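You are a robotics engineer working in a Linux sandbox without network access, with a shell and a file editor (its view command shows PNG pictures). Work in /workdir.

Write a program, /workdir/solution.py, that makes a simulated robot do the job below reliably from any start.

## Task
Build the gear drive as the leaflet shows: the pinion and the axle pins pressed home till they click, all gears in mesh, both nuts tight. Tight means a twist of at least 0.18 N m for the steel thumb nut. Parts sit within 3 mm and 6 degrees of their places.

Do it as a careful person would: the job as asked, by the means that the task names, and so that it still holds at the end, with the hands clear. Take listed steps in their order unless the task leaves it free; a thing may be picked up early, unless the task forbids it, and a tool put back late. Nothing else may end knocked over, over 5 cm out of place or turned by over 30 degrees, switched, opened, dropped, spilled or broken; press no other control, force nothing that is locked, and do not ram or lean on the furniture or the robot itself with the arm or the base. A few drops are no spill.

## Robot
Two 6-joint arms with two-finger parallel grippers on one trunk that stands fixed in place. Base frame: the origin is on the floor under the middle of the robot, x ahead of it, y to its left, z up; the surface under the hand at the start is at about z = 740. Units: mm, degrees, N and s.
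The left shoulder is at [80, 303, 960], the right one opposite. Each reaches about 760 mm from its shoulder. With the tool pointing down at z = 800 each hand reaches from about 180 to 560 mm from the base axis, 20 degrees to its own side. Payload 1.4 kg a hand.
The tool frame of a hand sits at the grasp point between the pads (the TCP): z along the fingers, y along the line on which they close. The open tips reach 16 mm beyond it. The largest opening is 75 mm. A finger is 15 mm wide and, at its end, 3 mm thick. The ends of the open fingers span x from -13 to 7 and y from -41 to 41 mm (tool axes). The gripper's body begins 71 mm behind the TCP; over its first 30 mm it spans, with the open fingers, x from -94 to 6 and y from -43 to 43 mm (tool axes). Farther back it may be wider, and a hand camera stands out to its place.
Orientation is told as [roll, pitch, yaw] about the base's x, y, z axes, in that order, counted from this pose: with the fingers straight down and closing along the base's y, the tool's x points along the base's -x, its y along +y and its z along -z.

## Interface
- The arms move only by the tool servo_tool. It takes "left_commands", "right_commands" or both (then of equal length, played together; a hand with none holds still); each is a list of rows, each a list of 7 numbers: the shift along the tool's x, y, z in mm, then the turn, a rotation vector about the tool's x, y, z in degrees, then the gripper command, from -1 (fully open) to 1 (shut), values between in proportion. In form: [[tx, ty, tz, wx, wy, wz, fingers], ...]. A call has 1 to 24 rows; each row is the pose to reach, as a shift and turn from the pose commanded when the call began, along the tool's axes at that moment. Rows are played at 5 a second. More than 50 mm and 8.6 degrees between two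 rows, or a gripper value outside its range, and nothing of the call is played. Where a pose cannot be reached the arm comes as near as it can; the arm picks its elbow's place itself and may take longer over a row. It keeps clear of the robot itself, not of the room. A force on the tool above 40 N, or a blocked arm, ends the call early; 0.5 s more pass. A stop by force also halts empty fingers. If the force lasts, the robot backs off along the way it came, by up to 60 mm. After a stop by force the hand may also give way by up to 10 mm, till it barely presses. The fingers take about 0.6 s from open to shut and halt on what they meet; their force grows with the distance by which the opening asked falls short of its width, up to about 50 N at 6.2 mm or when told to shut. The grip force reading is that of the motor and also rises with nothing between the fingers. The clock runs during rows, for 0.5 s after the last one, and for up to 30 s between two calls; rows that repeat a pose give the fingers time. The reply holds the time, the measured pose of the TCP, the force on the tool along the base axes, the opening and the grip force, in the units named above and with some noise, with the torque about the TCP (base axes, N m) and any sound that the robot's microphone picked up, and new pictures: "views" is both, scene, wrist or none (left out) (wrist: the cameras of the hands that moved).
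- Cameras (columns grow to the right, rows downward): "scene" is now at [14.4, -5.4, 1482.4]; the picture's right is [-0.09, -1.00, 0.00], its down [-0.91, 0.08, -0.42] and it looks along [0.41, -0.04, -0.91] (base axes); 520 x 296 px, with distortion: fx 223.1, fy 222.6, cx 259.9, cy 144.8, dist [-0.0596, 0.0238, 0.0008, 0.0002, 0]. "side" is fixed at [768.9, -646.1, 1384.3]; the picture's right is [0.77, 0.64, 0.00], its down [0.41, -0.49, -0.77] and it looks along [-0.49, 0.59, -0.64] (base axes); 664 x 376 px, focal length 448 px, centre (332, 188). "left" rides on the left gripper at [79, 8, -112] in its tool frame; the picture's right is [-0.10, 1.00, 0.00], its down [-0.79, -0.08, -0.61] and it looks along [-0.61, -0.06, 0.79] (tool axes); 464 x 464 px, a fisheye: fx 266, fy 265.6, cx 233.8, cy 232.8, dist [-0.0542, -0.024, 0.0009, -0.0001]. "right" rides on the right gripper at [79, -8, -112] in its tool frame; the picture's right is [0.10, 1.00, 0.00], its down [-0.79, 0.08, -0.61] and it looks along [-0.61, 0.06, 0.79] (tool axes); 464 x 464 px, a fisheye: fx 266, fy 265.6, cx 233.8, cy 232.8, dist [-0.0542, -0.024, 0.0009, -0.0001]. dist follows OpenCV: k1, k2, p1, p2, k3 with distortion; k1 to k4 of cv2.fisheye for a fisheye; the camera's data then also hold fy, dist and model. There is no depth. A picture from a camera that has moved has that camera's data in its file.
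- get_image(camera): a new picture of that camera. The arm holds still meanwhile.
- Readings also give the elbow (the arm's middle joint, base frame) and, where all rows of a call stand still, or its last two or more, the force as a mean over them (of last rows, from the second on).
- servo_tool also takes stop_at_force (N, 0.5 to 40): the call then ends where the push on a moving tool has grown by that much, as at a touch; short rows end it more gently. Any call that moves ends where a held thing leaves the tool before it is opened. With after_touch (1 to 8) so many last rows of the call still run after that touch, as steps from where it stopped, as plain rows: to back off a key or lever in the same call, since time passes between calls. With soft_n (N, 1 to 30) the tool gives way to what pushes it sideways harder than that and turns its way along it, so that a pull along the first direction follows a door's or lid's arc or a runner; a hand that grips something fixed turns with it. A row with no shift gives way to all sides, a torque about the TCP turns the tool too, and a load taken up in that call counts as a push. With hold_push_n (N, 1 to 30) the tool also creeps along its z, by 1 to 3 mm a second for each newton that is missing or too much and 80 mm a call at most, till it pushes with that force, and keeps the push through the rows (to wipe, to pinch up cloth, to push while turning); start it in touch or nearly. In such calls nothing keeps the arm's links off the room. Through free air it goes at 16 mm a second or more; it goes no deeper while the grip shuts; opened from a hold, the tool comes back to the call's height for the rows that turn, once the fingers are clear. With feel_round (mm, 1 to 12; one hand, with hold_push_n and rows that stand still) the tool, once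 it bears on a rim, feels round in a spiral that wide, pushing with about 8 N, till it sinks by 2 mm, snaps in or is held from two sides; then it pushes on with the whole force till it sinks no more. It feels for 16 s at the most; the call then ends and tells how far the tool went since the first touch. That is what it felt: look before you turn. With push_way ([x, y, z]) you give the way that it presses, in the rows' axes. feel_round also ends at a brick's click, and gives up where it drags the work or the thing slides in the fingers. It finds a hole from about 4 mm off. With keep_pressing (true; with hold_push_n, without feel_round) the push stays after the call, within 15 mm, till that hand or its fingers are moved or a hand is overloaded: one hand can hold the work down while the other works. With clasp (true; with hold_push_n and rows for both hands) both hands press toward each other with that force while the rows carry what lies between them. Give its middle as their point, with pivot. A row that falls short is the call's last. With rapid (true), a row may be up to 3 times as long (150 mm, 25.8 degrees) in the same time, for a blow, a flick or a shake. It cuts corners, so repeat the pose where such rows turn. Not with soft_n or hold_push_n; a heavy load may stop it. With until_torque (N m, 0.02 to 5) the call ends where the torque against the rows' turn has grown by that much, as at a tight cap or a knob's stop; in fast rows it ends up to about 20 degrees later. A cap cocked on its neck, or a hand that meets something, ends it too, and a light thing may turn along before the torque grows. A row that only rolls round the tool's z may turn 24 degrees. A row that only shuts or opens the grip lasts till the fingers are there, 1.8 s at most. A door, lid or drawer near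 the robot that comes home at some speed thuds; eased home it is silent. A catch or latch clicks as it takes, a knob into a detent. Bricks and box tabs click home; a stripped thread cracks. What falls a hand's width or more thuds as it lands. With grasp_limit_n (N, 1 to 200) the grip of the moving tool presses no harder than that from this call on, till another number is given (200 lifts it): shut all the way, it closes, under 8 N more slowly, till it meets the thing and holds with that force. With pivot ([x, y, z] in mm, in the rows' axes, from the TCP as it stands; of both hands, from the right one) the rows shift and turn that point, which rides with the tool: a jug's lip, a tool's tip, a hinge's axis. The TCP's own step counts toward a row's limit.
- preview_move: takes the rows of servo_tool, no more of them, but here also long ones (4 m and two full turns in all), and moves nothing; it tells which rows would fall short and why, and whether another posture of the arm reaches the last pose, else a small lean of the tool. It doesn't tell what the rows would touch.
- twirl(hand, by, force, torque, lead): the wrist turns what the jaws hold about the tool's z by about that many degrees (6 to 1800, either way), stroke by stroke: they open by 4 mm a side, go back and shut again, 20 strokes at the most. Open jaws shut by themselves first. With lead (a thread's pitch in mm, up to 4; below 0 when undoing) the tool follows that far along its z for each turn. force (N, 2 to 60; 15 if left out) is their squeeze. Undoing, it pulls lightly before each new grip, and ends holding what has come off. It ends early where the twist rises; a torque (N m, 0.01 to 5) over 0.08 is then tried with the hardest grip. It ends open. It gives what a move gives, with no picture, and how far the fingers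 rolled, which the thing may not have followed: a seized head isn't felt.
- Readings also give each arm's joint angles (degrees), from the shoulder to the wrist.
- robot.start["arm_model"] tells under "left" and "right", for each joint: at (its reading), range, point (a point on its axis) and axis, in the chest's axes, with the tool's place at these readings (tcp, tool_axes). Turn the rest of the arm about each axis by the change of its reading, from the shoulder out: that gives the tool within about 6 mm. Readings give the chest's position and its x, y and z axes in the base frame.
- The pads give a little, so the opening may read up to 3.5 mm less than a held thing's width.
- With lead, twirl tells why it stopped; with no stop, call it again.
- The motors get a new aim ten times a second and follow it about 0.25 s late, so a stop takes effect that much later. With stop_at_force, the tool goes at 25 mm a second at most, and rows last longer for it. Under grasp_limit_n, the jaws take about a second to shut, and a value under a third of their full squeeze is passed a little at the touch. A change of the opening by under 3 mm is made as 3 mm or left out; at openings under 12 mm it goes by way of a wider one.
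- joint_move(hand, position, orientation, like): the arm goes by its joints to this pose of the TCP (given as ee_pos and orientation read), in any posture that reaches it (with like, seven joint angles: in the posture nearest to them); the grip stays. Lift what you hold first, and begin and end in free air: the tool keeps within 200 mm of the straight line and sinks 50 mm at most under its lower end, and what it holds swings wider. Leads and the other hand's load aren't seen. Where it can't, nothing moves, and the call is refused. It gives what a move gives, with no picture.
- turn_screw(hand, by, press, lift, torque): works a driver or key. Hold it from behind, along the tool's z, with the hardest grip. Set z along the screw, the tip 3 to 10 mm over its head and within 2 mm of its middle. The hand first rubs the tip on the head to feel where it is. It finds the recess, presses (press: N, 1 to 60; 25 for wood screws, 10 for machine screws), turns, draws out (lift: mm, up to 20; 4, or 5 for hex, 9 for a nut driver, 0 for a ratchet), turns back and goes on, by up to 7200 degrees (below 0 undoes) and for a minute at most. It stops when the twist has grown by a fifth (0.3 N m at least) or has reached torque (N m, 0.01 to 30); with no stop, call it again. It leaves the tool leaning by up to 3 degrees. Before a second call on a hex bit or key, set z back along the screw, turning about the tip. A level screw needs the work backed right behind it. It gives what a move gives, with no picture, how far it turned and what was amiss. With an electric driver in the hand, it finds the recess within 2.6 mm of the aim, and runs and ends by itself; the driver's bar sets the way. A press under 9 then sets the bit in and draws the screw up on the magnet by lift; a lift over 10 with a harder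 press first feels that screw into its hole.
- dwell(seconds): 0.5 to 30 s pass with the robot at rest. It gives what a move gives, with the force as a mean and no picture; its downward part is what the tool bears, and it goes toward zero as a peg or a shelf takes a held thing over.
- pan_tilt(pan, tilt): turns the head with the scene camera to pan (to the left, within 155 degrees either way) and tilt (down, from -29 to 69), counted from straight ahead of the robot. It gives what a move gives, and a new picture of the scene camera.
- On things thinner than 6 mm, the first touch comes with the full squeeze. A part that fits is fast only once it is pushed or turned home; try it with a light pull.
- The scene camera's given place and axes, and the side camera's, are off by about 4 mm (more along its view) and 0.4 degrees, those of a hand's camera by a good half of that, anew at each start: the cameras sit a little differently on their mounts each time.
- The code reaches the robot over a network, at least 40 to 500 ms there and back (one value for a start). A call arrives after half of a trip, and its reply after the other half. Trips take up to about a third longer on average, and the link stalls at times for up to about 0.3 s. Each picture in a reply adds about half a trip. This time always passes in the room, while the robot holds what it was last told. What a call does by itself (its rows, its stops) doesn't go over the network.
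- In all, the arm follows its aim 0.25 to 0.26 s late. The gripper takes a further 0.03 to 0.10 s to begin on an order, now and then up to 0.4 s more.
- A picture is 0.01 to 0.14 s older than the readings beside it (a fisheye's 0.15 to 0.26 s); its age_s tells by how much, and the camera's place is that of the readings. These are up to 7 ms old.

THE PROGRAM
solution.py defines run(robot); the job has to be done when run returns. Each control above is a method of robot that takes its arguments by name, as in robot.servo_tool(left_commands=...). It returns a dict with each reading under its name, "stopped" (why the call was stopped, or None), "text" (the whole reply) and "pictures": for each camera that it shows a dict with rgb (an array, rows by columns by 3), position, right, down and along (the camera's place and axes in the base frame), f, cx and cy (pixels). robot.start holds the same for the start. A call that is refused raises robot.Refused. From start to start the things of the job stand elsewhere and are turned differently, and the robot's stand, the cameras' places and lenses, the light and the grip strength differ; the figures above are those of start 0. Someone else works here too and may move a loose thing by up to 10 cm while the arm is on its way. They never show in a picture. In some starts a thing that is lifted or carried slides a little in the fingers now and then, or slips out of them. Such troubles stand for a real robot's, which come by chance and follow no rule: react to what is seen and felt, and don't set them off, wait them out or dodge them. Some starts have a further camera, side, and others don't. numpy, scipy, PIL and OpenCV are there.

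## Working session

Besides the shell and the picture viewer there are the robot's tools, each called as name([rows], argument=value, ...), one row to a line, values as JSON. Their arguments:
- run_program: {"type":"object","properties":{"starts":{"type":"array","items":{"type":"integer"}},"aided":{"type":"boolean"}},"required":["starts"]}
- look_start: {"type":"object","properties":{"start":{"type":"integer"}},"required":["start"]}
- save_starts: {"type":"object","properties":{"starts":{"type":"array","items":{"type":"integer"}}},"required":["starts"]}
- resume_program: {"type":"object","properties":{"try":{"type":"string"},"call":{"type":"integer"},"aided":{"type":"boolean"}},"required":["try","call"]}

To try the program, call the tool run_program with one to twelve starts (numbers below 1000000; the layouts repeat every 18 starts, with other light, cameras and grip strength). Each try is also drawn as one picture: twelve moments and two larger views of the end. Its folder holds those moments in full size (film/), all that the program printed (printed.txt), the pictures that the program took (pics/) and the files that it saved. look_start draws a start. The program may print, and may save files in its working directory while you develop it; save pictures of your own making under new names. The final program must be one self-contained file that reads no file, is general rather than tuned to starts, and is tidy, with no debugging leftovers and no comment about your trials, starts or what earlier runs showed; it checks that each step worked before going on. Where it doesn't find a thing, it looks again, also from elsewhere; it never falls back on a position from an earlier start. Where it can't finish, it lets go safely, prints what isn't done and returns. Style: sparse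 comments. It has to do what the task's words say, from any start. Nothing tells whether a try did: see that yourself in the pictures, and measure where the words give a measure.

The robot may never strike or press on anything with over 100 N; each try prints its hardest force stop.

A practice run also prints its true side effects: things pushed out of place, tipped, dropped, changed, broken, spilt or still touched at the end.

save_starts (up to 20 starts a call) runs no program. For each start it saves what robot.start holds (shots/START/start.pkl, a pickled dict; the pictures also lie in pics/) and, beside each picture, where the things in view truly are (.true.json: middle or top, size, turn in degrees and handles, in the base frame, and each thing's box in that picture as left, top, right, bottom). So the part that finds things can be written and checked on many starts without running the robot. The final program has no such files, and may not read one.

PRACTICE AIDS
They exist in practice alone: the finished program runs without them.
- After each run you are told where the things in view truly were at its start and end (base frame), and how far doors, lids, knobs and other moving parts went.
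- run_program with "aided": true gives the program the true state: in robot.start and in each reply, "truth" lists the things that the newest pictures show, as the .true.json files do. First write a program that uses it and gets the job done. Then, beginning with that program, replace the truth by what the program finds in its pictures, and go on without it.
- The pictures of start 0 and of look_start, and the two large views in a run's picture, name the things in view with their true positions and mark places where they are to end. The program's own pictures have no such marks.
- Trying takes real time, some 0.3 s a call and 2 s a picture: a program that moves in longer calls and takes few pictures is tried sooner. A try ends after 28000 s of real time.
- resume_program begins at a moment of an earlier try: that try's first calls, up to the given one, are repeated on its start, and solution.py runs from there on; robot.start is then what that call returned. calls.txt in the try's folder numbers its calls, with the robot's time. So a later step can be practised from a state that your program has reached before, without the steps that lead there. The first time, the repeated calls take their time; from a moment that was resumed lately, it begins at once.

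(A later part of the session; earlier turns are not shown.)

```bash
cd /workdir && ls runs | tail -12; ls runs/044_start120 runs/044_start120/film; ls runs/044_start120/pics | wc -l; cat dev/build.sh; cat dev/sum.sh; cat dev/lg.sh; cat dev/vw.py; wc -l src/*; ls dev
```

```text
043_start112
043_start113
043_start114
043_start115
044_start116
044_start117
044_start118
044_start119
044_start120
044_start121
044_start122
044_start123
runs/044_start120:
calls.txt
film
film.png
pics
printed.txt
solution.py

runs/044_start120/film:
00_0s.png
01_69s.png
02_168s.png
03_268s.png
04_526s.png
05_810s.png
06_1116s.png
07_1527s.png
08_2087s.png
09_2444s.png
10_2854s.png
11_3227s.png
910
#!/bin/bash
cd /workdir; cat src/[a-z]_*.py > solution.py; for f in "$@"; do cat dev/$f.py >> solution.py; done; python3 -c "import ast;ast.parse(open('solution.py').read())"
#!/bin/bash
# sum.sh RUN : clicks, troubles, slides and nut twists of each try
for d in /workdir/runs/$1_start*; do f=$d/log.txt
echo "== $(basename $d) snaps $(grep -c 'heard: .*snap' $f) other sounds: $(grep 'heard: ' $f | grep -v snap | sed 's/  */ /g' | tr '\n' ';' | cut -c1-150) $(grep '^rss' $f)"
awk '/^STEP/{s=$2" "$3" "$4} /TROUBLE|slid|felt|set down|stray|Traceback/{print "   "s":"$0} / insert [3-9]| insert 1[0-9]| grip [3-9]/{print "   "s":"$0}' $f | sed 's/array//g; s/  */ /g' | cut -c1-${2:-130}
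awk '/^STEP thumb/{if(l)print l; l=""} / wind /{l="   twist "$4" idle "$5} END{print l}' $f | tr '\n' ' '; echo
done
#!/bin/bash
# log without the fit lines: lg.sh 032_start4 [width]
f=/workdir/runs/$1/log.txt; [ -f $f ] || f=$(ls /workdir/runs/$1*/log.txt | head -1)
grep -v '^     fit' $f | grep -v '^\[(' | grep -v 'stops so far' | sed 's/array//g; s/  */ /g' | cut -c1-${2:-150}
exec(open('/workdir/dev/lib.py').read())
# vw.py run call0 call1 [zoom]: the views between two calls, with the last refine fit
L=load(sys.argv[1]); a,b=map(int,sys.argv[2:4]); z=float(sys.argv[4]) if len(sys.argv)>4 else 150; ims=[]
for n,d in enumerate(L['views']):
    if a<=d['call']<=b:
        F=[f for f in L['fits'] if f['n']==n and f['who']=='refine' and len(f['px'])] if len(sys.argv)>5 else []
        sets=[s for f in F[-1:] for s in ((f['px'][f['hits']],(0,255,0)),(f['px'][~f['hits']],(0,0,255)))]
        ims.append(overlay(d['pic']['rgb']*d['gain'],sets,box=(232,232 if z>200 else 225,z),text=f"v{n} c{d['call']} {d['side'][0]} {d['opening']:.1f}",flip=False))
tile(ims[:12],4)
   125 src/a_geometry.py
    80 src/b_edges.py
   210 src/c_view.py
   255 src/d_shapes.py
   129 src/e_chain.py
   202 src/f_arm.py
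    57 src/g_room.py
   219 src/h_find.py
   242 src/i_bench.py
   508 src/j_work.py
   303 src/k_job.py
    17 src/l_run.py
  2347 total
build.sh
c1.py
c2.py
c3.py
c4.py
c5.py
cal.pkl
cal3.pkl
cl.py
core0.py
d1.py
e1.py
e2.py
e3.py
e4.py
e5.py
e6.py
err0.pkl
explore_base.py
final.sh
geo0.py
ins.py
kin0.py
ld.py
lg.sh
lib.py
n1.py
n2.py
n3.py
p1.py
pl2.py
pl3.py
plans.py
res.sh
sheet.py
show.py
sl.py
sub.py
sum.sh
t1.py
t10.py
t11.py
t12.py
t13.py
t14.py
t15.py
t16.py
t17.py
t18.py
t19.py
t2.py
t20.py
t21.py
t22.py
t23.py
t24.py
t25.py
t26.py
t27.py
t28.py
t29.py
t3.py
t30.py
t31.py
t32.py
t33.py
t34.py
t35.py
t36.py
t37.py
t38.py
t39.py
t4.py
t40.py
t41.py
t42.py
t43.py
t44.py
t45.py
t46.py
t47.py
t48.py
t5.py
t6.py
t7.py
t8.py
t9.py
vf.py
vh.py
vo.py
vw.py
wrap.py
x1.py
x10.py
x11.py
x12.py
x13.py
x14.py
x15.py
x2.py
x3.py
x4.py
x5.py
x6.py
x7.py
x8.py
x9.py
```

View /workdir/runs/044_start120/film.png

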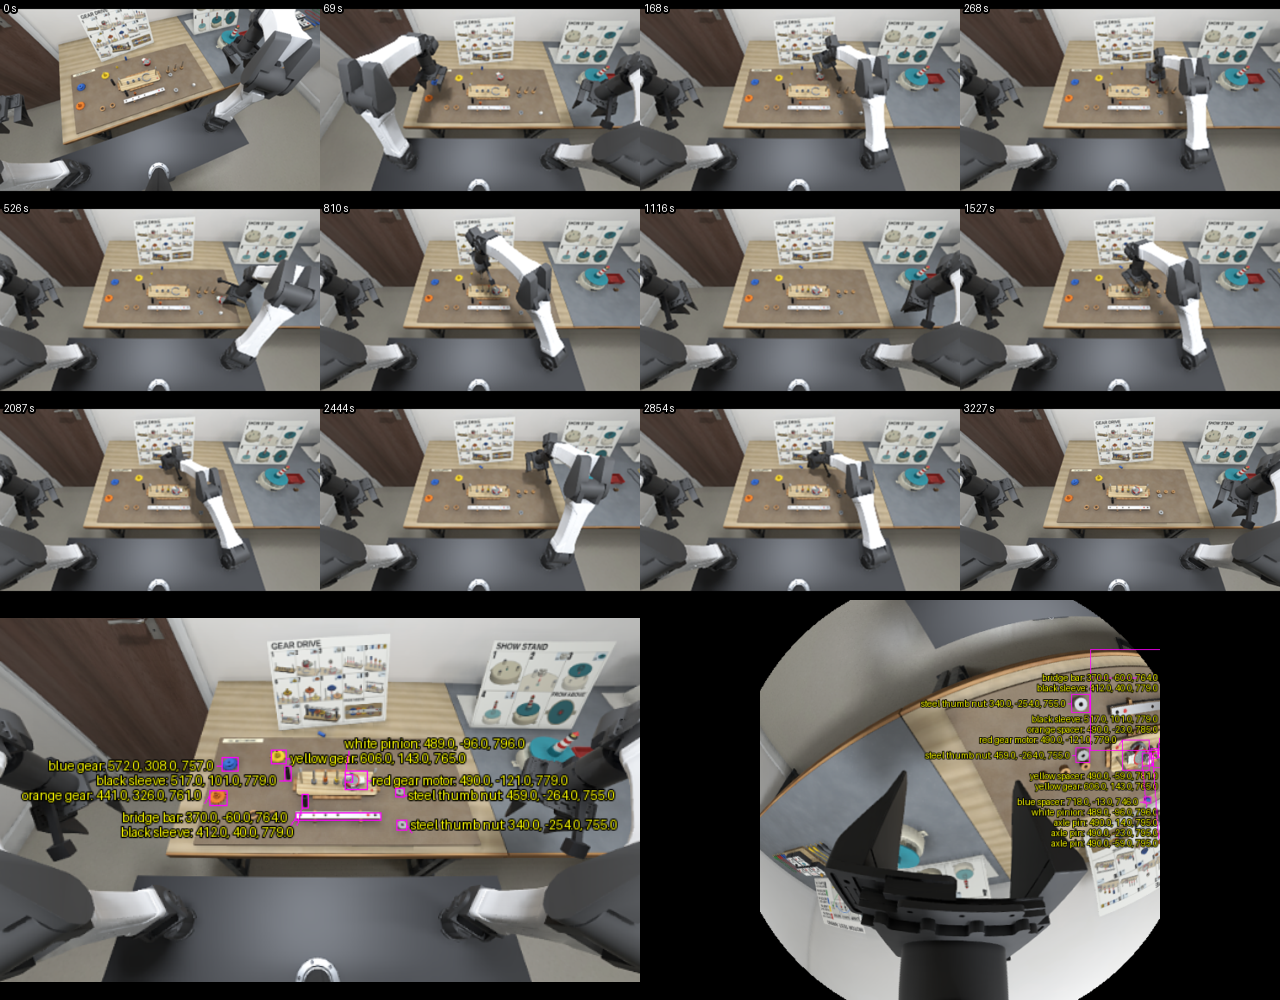

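View /workdir/runs/044_start122/film.png

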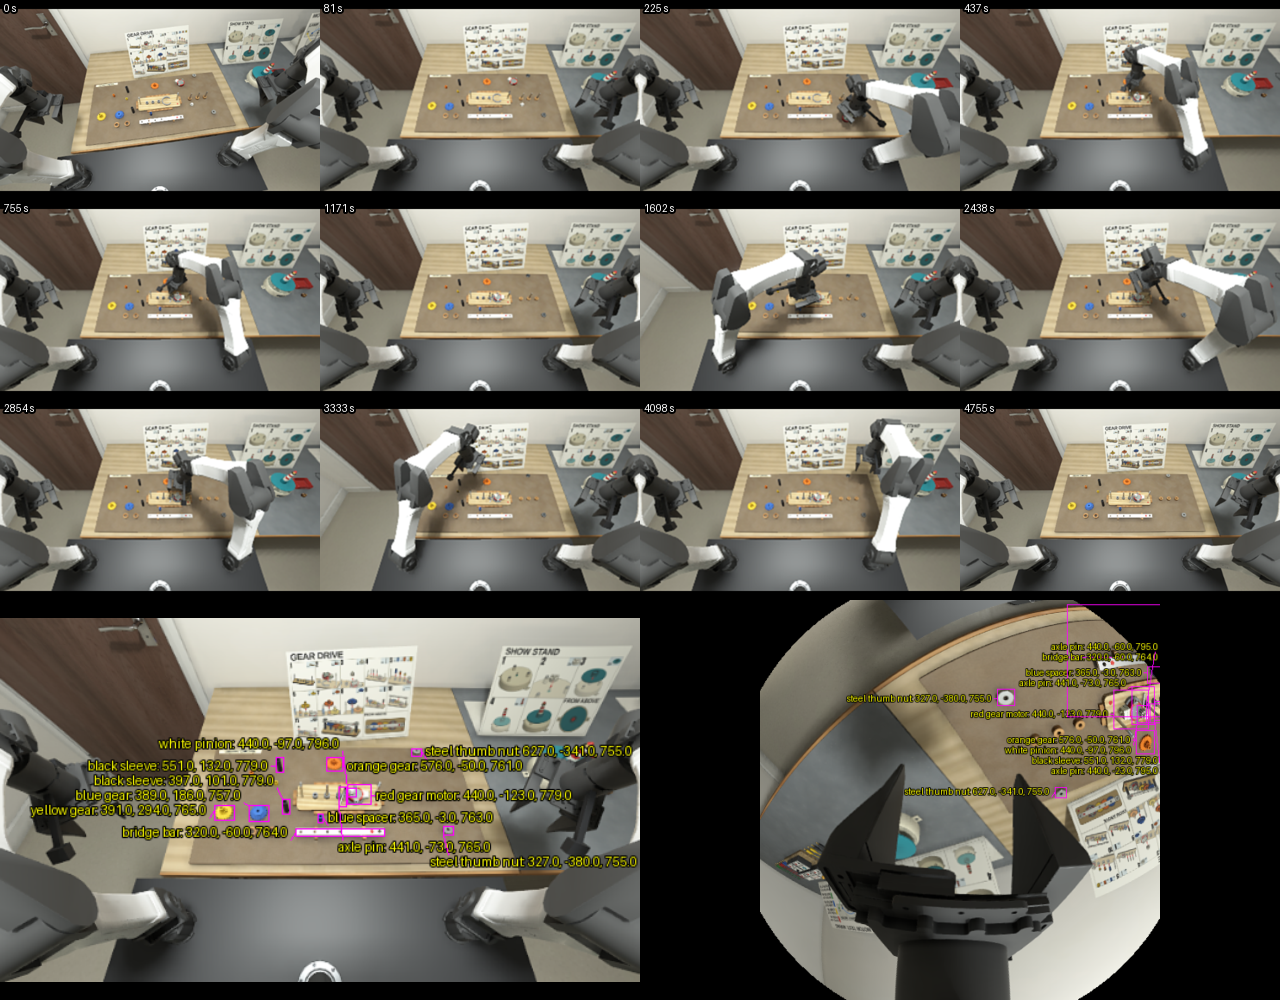

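```bash
cd /workdir && cat src/a_geometry.py src/d_shapes.py src/g_room.py src/l_run.py
```

```text
"""Builds the gear drive of the leaflet.

All places are in the frame of the base plate: x along it toward the red dot,
y away from the robot, z up from the mat. Lengths are in mm, joints in degrees.
"""
from contextlib import suppress
from copy import copy
from dataclasses import dataclass, replace
from functools import cache, cached_property, partial
from itertools import product

import cv2
import numpy as np
from scipy.optimize import differential_evolution
from scipy.spatial.transform import Rotation

UP = np.array([0.0, 0.0, 1.0])
FINGERS_DOWN = np.diag([-1.0, 1.0, -1.0, 1.0])
PAD = np.array([0.0, 0.0, 9.0])
PLINTH = np.array([(-80, -410, 786), (162, 410, 857.0)])


class Trouble(Exception):
    """A step did not work."""


# ---------------------------------------------------------------- geometry

def frame(at=(0, 0, 0), turn=(0, 0, 0)):
    """Poses from places and rotation vectors in degrees, one or many."""
    at, turn = np.broadcast_arrays(np.array(at, float), np.array(turn, float))
    pose = np.tile(np.eye(4), at.shape[:-1] + (1, 1))
    turns = Rotation.from_rotvec(np.radians(turn).reshape(-1, 3)).as_matrix()
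    pose[..., :3, :3] = turns.reshape(at.shape + (3,))
    pose[..., :3, 3] = at
    return pose


def twist(six):
    six = np.asarray(six, float)
    return frame(six[..., :3], six[..., 3:6])


def untwist(pose):
    turn = Rotation.from_matrix(pose[..., :3, :3].reshape(-1, 3, 3)).as_rotvec(degrees=True)
    return np.concatenate([pose[..., :3, 3], turn.reshape(pose.shape[:-2] + (3,))], -1)


def spin(degrees):
    return frame(turn=np.multiply.outer(degrees, UP))


def inverse(pose):
    return np.linalg.inv(pose)


def moved(pose, points):
    points = np.asarray(points, float)
    if pose.ndim == 2:
        return points @ pose[:3, :3].T + pose[:3, 3]
    return points @ pose[..., :3, :3].swapaxes(-1, -2) + pose[..., None, :3, 3]


def norm(vectors):
    return np.linalg.norm(vectors, axis=-1)


def unit(vectors):
    vectors = np.asarray(vectors, float)
    return vectors / (norm(vectors)[..., None] + 1e-12)


def radial(degrees):
    angle = np.radians(degrees)
    return np.stack([np.cos(angle), np.sin(angle), 0 * angle], -1)


def heading(pose):
    return np.degrees(np.arctan2(pose[..., 1, 0], pose[..., 0, 0]))


def lean(pose):
    return np.degrees(np.arccos(np.clip(pose[..., 2, 2], -1, 1)))


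def wrapped(degrees, period=360):
    return (degrees + period / 2) % period - period / 2


def hand_pose(at, yaw, tilt):
    """The hand with its camera behind it, looking toward yaw, and its fingers swung ahead by tilt."""
    return frame(at) @ spin(yaw) @ frame(turn=np.multiply.outer(tilt, (0, -1, 0))) @ FINGERS_DOWN


def hand_yaw(pose):
    return np.degrees(np.arctan2(-pose[..., 0, 1], pose[..., 1, 1]))


def raised(pose, height):
    return frame(np.multiply.outer(height, UP)) @ pose


def grid(*axes):
    return np.stack(np.meshgrid(*axes, indexing='ij'), -1).reshape(-1, len(axes)).astype(float)


def blocked(points, eye, cylinders):
    """Which points are hidden from the eye by upright cylinders (x, y, radius, foot, top)."""
    if not len(cylinders):
        return np.zeros(len(points), bool)
    x, y, radius, foot, top = np.asarray(cylinders, float).T
    ray = eye - points
    rise = np.where(abs(ray[:, 2:]) < 1e-6, 1e-6, ray[:, 2:])
    a, b = (foot + 0.1 - points[:, 2:]) / rise, (top - 0.1 - points[:, 2:]) / rise
    enter, leave = np.maximum(np.minimum(a, b), 0), np.minimum(np.maximum(a, b), 1)
    off, way = points[:, None, :2] - np.c_[x, y], ray[:, None, :2]
    nearest = np.clip(-(off * way).sum(2) / ((way * way).sum(2) + 1e-9), enter, leave)
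    return ((leave > enter) & (norm(off + nearest[..., None] * way) < radius - 0.1)).any(1)


def behind_plinth(points, eye):
    """Which points of the robot's frame are hidden from the eye by the slab that carries the arms."""
    ends = (PLINTH[:, None] + (7, 0, 0) - eye) / (points - eye + 1e-9)
    enter, leave = ends.min(0).max(-1), ends.max(0).min(-1)
    return (enter < leave) & (enter < 1) & (leave > 0)


# ---------------------------------------------------------------- the things

DECK = 11.6
SOCKET_TOP = 25.5
SOCKETS = (-0.28, -36.88, -73.48)
RING = 50.25
RING_TOP = 19.7
SHAFT = -14.0
STUDS = (-114.05, 114.25)
STUD_TOP = 93.6
THREAD_TOP = 85.0
THREAD_PITCH = 1.25
MAT = grid(np.arange(-400, 401, 20), np.arange(-180, 191, 20), [0])
MAT = MAT[(abs(MAT[:, 0]) > 150) | (abs(MAT[:, 1]) > 65)]
TABLE = outline(np.array([(-1, -1), (1, -1), (1, 1), (-1, 1), (-1, -1)]) * (480, 231), 0, gap=10)[:, :3]

# Log of red and of blue over green, less that of the mat.
TINTS = {LIGHT: (-0.125, 0.17), GREY: (-0.125, 0.17), DARK: (-0.11, 0.15, -0.4), RED: (0.42, 0.12),
         YELLOW: (0, -0.5), ORANGE: (0.32, -0.36), BLUE: (-0.31, 0.39), WOOD: (0.11, -0.17)}


@dataclass
class Grip:
    """Where a part is held: the fingertips stay above floor and first open by spare beyond its width.

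    The pads' middle lies along the part's x axis by ahead, and past the part, as the camera looks, by beyond.
    """
    width: float
    floor: float
    spare: float = 10
    yaws: tuple = tuple(range(0, 360, 15))
    cost: float = 0
    ahead: float = 0
    beyond: float = 0

    def hand(self, yaw, tilt):
        angle = np.radians(tilt)
        height = self.floor + 7 * (abs(np.cos(angle)) + abs(np.sin(angle)))
        middle = np.multiply.outer(height, UP) + (self.ahead, 0, 0) + self.beyond * radial(yaw)
        return hand_pose(middle, yaw, tilt) @ frame(-PAD)


@dataclass
class Pinch(Grip):
    """A hold on a part that lies anyhow, with the pads' middle at this place of the part's frame."""
    middle: np.ndarray = None

    def hand(self, yaw, tilt):
        return hand_pose(self.middle, yaw, tilt) @ frame((self.beyond, 0, 0) - PAD)


class Shape:
    """What all things have: rest is the height at which they wait, feet the points that meet their mates.

    certain is the share of its edges that a thing shows only if it stands upright. With the hand tilted by more
    than steepest, it is not seen well enough for its mate. It has slid in the fingers if it fits better elsewhere
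    by the factor convincing; there it is looked for at these tips.
    """
    keyed, teeth, rest, certain, steepest, convincing, tips = False, 0, 0, 0.66, 90, 1.3, (0,)
    feet = [(0, 0, 0)]

    @property
    def slender(self):
        return self.height > 50

    @property
    def set_tilts(self):
        """The hand's tilts at which it can stand the thing on the mat."""
        return (-54, 58) if self.slender else (-34, 49)

    @property
    def colours(self):
        return [GREY if self.step == DARK else self.step]


class Plate(Shape):
    name = 'base plate'
    cylinders = ([(x, 0, 8.8, DECK, SOCKET_TOP) for x in SOCKETS] + [(x, 0, 4, DECK, STUD_TOP) for x in STUDS])
    fittings = ([(RING + x, y, 3, DECK, RING_TOP) for x, y, _ in 28 * radial(np.arange(52, 309, 12))]
                + [(x, y, 8, 0, DECK) for x in range(-78, 79, 12) for y in (-51, 51)]
                + [(x, y, 9, 0, DECK) for x in (-139, 139) for y in range(-24, 25, 12)])

    def edges(self, eye, coarse):
        rows = [arc((114.3, -28, DECK), 4.6, RED)]
        for s in (-1, 1):
            rows += [line((-118, 44.87 * s, DECK), (118, 44.87 * s, DECK), (0, s, 0), PALE, 3),
                     line((130 * s, -33, DECK), (130 * s, 33, DECK), (s, 0, 0), PALE, 3)]
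        for k, corner in enumerate([(118, 33), (-118, 33), (-118, -33), (118, -33)]):
            rows.append(arc((*corner, DECK), 12, PALE, 90 * k, 90 * k + 90, 2.5))
        rims = [arc((x, 0, SOCKET_TOP - 0.1), 8.8, GREY, gap=1.5) for x in SOCKETS]
        rims += [arc((RING, 0, RING_TOP), radius, GREY, 52, 308, 2) for radius in (30.73, 25.3)]
        rims[-1][:, 6:9] *= -1
        rims = np.vstack(rims)
        if coarse:
            rows.append(rims[~facing(rims, eye)])
        else:
            rows += [top_rim(rims, eye)] + [arc((x, 0, SOCKET_TOP - 0.1), 4.25, DARK, gap=1.5) for x in SOCKETS]
        edges = np.vstack(rows)
        return edges[~blocked(edges[:, :3], eye, self.cylinders)]


class Round(Shape):
    """A part that stands on its axis, as levels of (radius, foot, top, teeth).

    Its badge is a ring (inner radius, outer radius, heights) that shows its colour from above.
    """
    turns = np.arange(-90, 90, 0.5)

    def __init__(self, name, step, bore, levels, badge, *grips):
        self.name, self.step, self.bore, self.levels, self.badge = name, step, bore, levels, badge
        self.grips = [*grips, *(replace(grip, beyond=3.5, cost=grip.cost + 20) for grip in grips)]
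        self.height = levels[-1][2]
        self.flip = frame(self.height * UP, (0, 180, 0))
        self.teeth = levels[0][3]
        self.cylinders = [(0, 0, radius, foot, top) for radius, foot, top, _ in levels]
        self.solid = [(0, 0, radius - 3.7 * (teeth > 0), foot, top) for radius, foot, top, teeth in levels]

    def edges(self, eye, coarse):
        rows, crease = [], ANY if norm(eye) < 180 and self is not PINION else LIGHT
        for radius, foot, top, teeth in self.levels:
            if teeth == 10 and (coarse or norm(eye) > 220 if foot else coarse and norm(eye) < 180):
                continue
            if teeth and not coarse:
                rows.append(cog(teeth, radius, foot, top, eye, LIGHT if foot else self.step))
            else:
                rows.append(drum((0, 0), radius - 1.8 * (teeth > 0), foot, top, eye, self.step, crease))
        if self.bore:
            rows.append(arc((0, 0, self.height), self.bore, DARK, gap=0.8))
        edges = np.vstack(rows)
        edges = edges[~blocked(edges[:, :3], eye, self.solid)]
        if self is SLEEVE and not coarse:
            edges[(edges[:, 2] == self.height) & (edges[:, 5] == 0), 9:] = ANY
        before_itself = blocked(edges[:, :3], 2 * edges[:, :3] - eye, self.solid)
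        edges[before_itself & (edges[:, 9:] == self.step).all(1), 9:] = ANY
        return edges[edges[:, 9:].any(1)] if coarse else edges

    def marks(self):
        """Points that tell its turn, each with the colour by which it stands out."""
        rows = [np.zeros((0, 6))]
        for radius, foot, top, teeth in self.levels:
            for k in range(2 * teeth):
                colour = LIGHT if foot else np.add(LIGHT, self.step) / 2
                sign = (-1) ** (k + (teeth > 10))
                rows.append(np.r_[(radius - 1.6) * radial(k * 180 / teeth) + top * UP, sign * np.array(colour)])
        return np.vstack(rows)


class Nut(Round):
    """Its wall mirrors the room, so only its top shows."""
    certain = 0.8

    def edges(self, eye, coarse):
        return np.vstack([arc((0, 0, self.height), self.levels[-1][0], GREY if coarse else ANY),
                          arc((0, 0, self.height), self.bore, ANY, gap=0.8)])

    def upturned_edges(self, eye, coarse):
        (hub, _, waist, _), (radius, _, top, _) = self.levels
        rows = [arc((0, 0, top - waist), radius, GREY if coarse else ANY), arc((0, 0, top), self.bore, ANY, gap=0.8)]
        edges = np.vstack(rows if coarse else rows + [arc((0, 0, top), hub, ANY, gap=0.8)])
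        return edges[~blocked(edges[:, :3], eye, [(0, 0, hub, top - waist, top)])]


class Pin(Round):
    """A polished pin with a chamfered top and a dark foot, with or without the wooden holder in which it stands."""
    convincing, tips = 2.3, (-6, -3, 0, 3, 6)

    def edges(self, eye, coarse):
        radius, foot, top, _ = self.levels[-1]
        rows = [arc((0, 0, top), 2.85, GREY if coarse else ANY, gap=0.5)]
        if foot:
            holder = drum((0, 0), self.levels[0][0], 0, foot, eye, WOOD)
            rows += [holder[facing(holder, eye) <= (holder[:, 2] == foot)], arc((0, 0, foot), 4.3, -np.array(WOOD))]
        elif not coarse:
            shoulder = arc((0, 0, 13.9), radius, LIGHT, gap=0.6)
            rows += [flanks((0, 0), radius, 14, top - 2, eye, ANY)[::2],
                     shoulder[shoulder[:, :2] @ unit(eye[:2]) > 1.8]]
        edges = np.vstack(rows)
        return edges[(edges[:, 2] == top) | ~blocked(edges[:, :3], eye, self.solid)]


class Motor(Shape):
    """Its x axis points to the terminal block."""
    name, step, keyed, height, badge = 'motor', RED, True, 36, (19, 25, 20.3)
    turns, colours = np.arange(0, 360, 3), [RED, LIGHT]
    grips = [Grip(67.2, 4, 7.8, (0, 180)), Grip(5.7, 25, cost=60, ahead=SHAFT)]
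    cylinders = [(0, 0, 24.5, 0, 20.3), (SHAFT, 0, 2.85, 20, 36), (0, 27.5, 6, 19.6, 20.5), (0, -27.5, 6, 19.6, 20.5)]
    cylinders += [(x, y, radius, 4, top) for x, radius, top in ((26, 7, 19.8), (34, 6.5, 19.2), (43, 4.5, 13))
                  for y in (-6, 6)]

    def edges(self, eye, coarse):
        rim = drum((0, 0), 24.57, 3, 20.3, eye, RED)
        side = abs(np.degrees(np.arctan2(rim[:, 1], rim[:, 0])))
        rows = [rim[(side > 36) & (abs(side - 90) > 22) & (rim[:, 2] > 3)], arc((0, 0, 20.7), 19.57, -np.array(RED)),
                line((40, -11.9, 19.26), (40, 11.9, 19.26), (1, 0, 0), LIGHT, 1.2)]
        for s in (-1, 1):
            rows += [line((24, 13.52 * s, 19.9), (30, 13.52 * s, 19.9), (0, s, 0), LIGHT, 1.2),
                     line((31, 11.9 * s, 19.26), (40, 11.9 * s, 19.26), (0, s, 0), LIGHT, 1.2),
                     outline(s * np.array([(8, 24), (4.3, 33.6), (-4.3, 33.6), (-8, 24)]), 20.6, ANY, 1.5)]
        if not coarse:
            rows += [arc((SHAFT, 0, 36), 2.85, LIGHT), arc((SHAFT, 0, 22.4), 5.27, TEAL)]
        edges = np.vstack(rows)
        return edges[~blocked(edges[:, :3], eye, self.cylinders[:2])]

    def marks(self):
        block = [(x, y, 19.5, *np.add(LIGHT, GREY)) for x in (28, 33, 38) for y in (-8, 0, 8)]
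        return np.array(block + [(SHAFT + x, y, 22.4, *TEAL) for x, y, _ in 4 * radial(np.arange(0, 360, 45))])


class Bar(Shape):
    """Its x axis points to the red dot."""
    name, step, keyed, height = 'bridge bar', GREY, True, 6
    turns = np.array([0, 180])
    feet = [(x, 0, 0) for x in STUDS]
    cylinders = [(x, 0, 11.3, 0, 6) for x in np.linspace(-117, 117, 24)]

    def __init__(self, rest):
        self.rest, self.grips = rest, [Grip(22.4, max(-8, 2.2 - rest), 12, (0, 180))]

    def edges(self, eye, coarse):
        corners = [(128.3, -11.25), (128.3, 11.25), (-128.3, 11.25), (-128.3, -11.25), (128.3, -11.25)]
        rows = [outline(corners, 6, GREY if coarse else ANY, 2.5), arc((92.2, 0, 6), 4.7, RED)]
        return np.vstack(rows + [arc((x, 0, 6), 4.27, ANY) for x in STUDS + SOCKETS])

    def marks(self):
        return np.array([(92.2 + x, y, 6, *RED) for x, y, _ in 2.5 * radial(np.arange(0, 360, 45))])


class Rests(Shape):
    """The two blocks on which the bar waits, in the bar's frame."""
    name, height = 'rests', 0
    cylinders = [(x, y, 5.5, -12.2, 0) for x in (-70, 70) for y in range(-16, 17, 8)]


MOTOR = Motor()
BAR, LYING_BAR = Bar(12.2), Bar(0)
RESTS = Rests()
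PINION = Round('pinion', LIGHT, 0, [(11.5, 0, 10.8, 10), (6.9, 10.8, 19, 0)], (0, 9, 14), Grip(13.8, 11.8, 7))
PINION.steepest = 16
PIN = Pin('axle pin', GREY, 0, [(4, 0, 69, 0)], (0, 3, 69), Grip(8, 46))
STOOD_PIN = Pin('axle pin', WOOD, 0, [(11.17, 0, 13, 0), (4, 13, 69, 0)], (5, 11, 13), Grip(8, 46))
HOLDER = Round('pin holder', WOOD, 4.3, [(11.17, 0, 13, 0)], (5, 11, 13))
SPACERS = [Round(f'{colour} spacer', step, 4.27, [(6.95, 0, height, 0)], (0, 7, height - 3),
                 Grip(13.9, max(2.4, height - 18)), Grip(13.9, height - 7, 7, cost=15))
           for colour, step, height in (('yellow', YELLOW, 12), ('orange', ORANGE, 20), ('blue', BLUE, 28))]
GEARS = [Round(f'{colour} gear', step, 4, [(27.4, 0, 5.8, 26), (11.2, 5.8, 15, 10), (6.9, 15, height, 0)],
               (8, 26, 6), Grip(13.8, floor, 7))
         for colour, step, height, floor in (('yellow', YELLOW, 32, 17.5), ('orange', ORANGE, 24, 15.8))]
GEARS.append(Round('blue gear', BLUE, 3.95, [(27.25, 0, 6, 26), (15.72, 15.3, 16, 0)], (8, 26, 6), Grip(31.4, 7.2)))
SLEEVE = Round('sleeve', DARK, 4.55, [(7.7, 0, 59, 0)], (0, 7.7, 3, 30, 57), Grip(15.4, 35), Grip(15.4, 14, cost=15))
NUT = Nut('thumb nut', GREY, 4.1, [(8, 0, 4.6, 0), (13.66, 4.6, 11.5, 0)], (5, 13.5, 12), Grip(27, 3))
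STAND = Round('wooden ring', WOOD, 0, [(17, 0, 13, 0)], (9, 15, 10))
PARTS = [MOTOR, BAR, *GEARS, *SPACERS, NUT, PINION, STOOD_PIN, SLEEVE, PIN, LYING_BAR]
KIT = {shape.name: 1 for shape in PARTS} | {NUT.name: 2, PIN.name: 3, SLEEVE.name: 2}


# ---------------------------------------------------------------- keeping clear

def box_points(low, high, gap):
    axes = [np.linspace(a, b, int(np.ceil((b - a) / gap)) + 1) for a, b in zip(low, high)]
    points = grid(*axes)
    return points[((points == low) | (points == high)).any(1)]


@cache
def hand_points(opening):
    """Points on the fingers, the gripper's body, the camera and the wrist."""
    points = [box_points((-94, -43, -66), (6, 43, -66), 7.2), box_points((-94, -43, -101), (6, 43, -80), 21.5),
              box_points((70, -20, -136), (101, 20, -105), 11),
              box_points((-80, -36, -240), (-8, 36, -120), 36), box_points((0, -10, -126), (70, 10, -116), 20)]
    for depth in np.r_[0:60:5, 59, 62, 66, 76]:
        back, inner, outer = finger_back(depth), opening / 2, opening / 2 + finger_thickness(depth)
        ring = grid(np.linspace(back, 7, int((7 - back) / (5 + depth / 10)) + 2),
                    np.linspace(inner, outer, 2 + depth // 25))
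        ring = ring[np.isin(ring[:, 0], (back, 7)) | np.isin(ring[:, 1], (inner, outer))]
        ring = np.c_[ring, np.full(len(ring), 16 - depth)]
        points += [ring, ring * (1, -1, 1)]
    return np.vstack(points)


def box_gap(points, low, high):
    outside = np.maximum(low - points, points - high)
    return norm(np.maximum(outside, 0)) + np.minimum(outside.max(-1), 0)


def cylinder_gap(points, cylinders):
    x, y, radius, foot, top = np.asarray(cylinders, float).T
    side = np.hypot(points[..., :1] - x, points[..., 1:2] - y) - radius
    end = np.maximum(foot - points[..., 2:], points[..., 2:] - top)
    return (np.hypot(np.maximum(side, 0), np.maximum(end, 0)) + np.minimum(np.maximum(side, end), 0)).min(-1)


def room_gap(points, robot):
    """Room between points and the plate with its cleats, the leaflet, the robot's plinth and its arms' feet."""
    x, y, z = np.moveaxis(points, -1, 0)
    leaflet = np.maximum(0.86 * (245 - y) + 0.51 * z, abs(x) - 215)
    ring = np.maximum(abs(np.hypot(x - RING, y) - 28) - 2.8, z - RING_TOP)
    in_robot = moved(inverse(robot), points)
    plate = [box_gap(points, (-a, -b, -5), (a, b, DECK)) for a, b in ((131, 46), (83, 57), (145, 32))]
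    return np.minimum.reduce([*plate, ring, leaflet - 10, box_gap(in_robot, *PLINTH),
                              cylinder_gap(in_robot, [(60, side, 70, 857, 1020) for side in (-300, 300)])])


def extent(shape):
    x, y, radius, _, top = np.asarray(shape.cylinders, float).T
    return np.hypot(np.hypot(x, y) + radius, top).max()


def surface(cylinders):
    return np.vstack([(x, y, z) + radius * radial(np.arange(0, 360, 30))
                      for x, y, radius, foot, top in cylinders for z in (foot, top)])


def run(robot):
    builder = Builder(robot)
    steps = builder.steps()
    try:
        builder.prepare()
        while steps:
            _, step = steps[0]
            step()
            del steps[0]
    except Exception as trouble:
        print(f'Stopped: {trouble}. Not fitted:', ', '.join(name for name, _ in steps))
    try:
        builder.recover()
    except Exception as trouble:
        print(f'The hands are not empty: {trouble}.')
```

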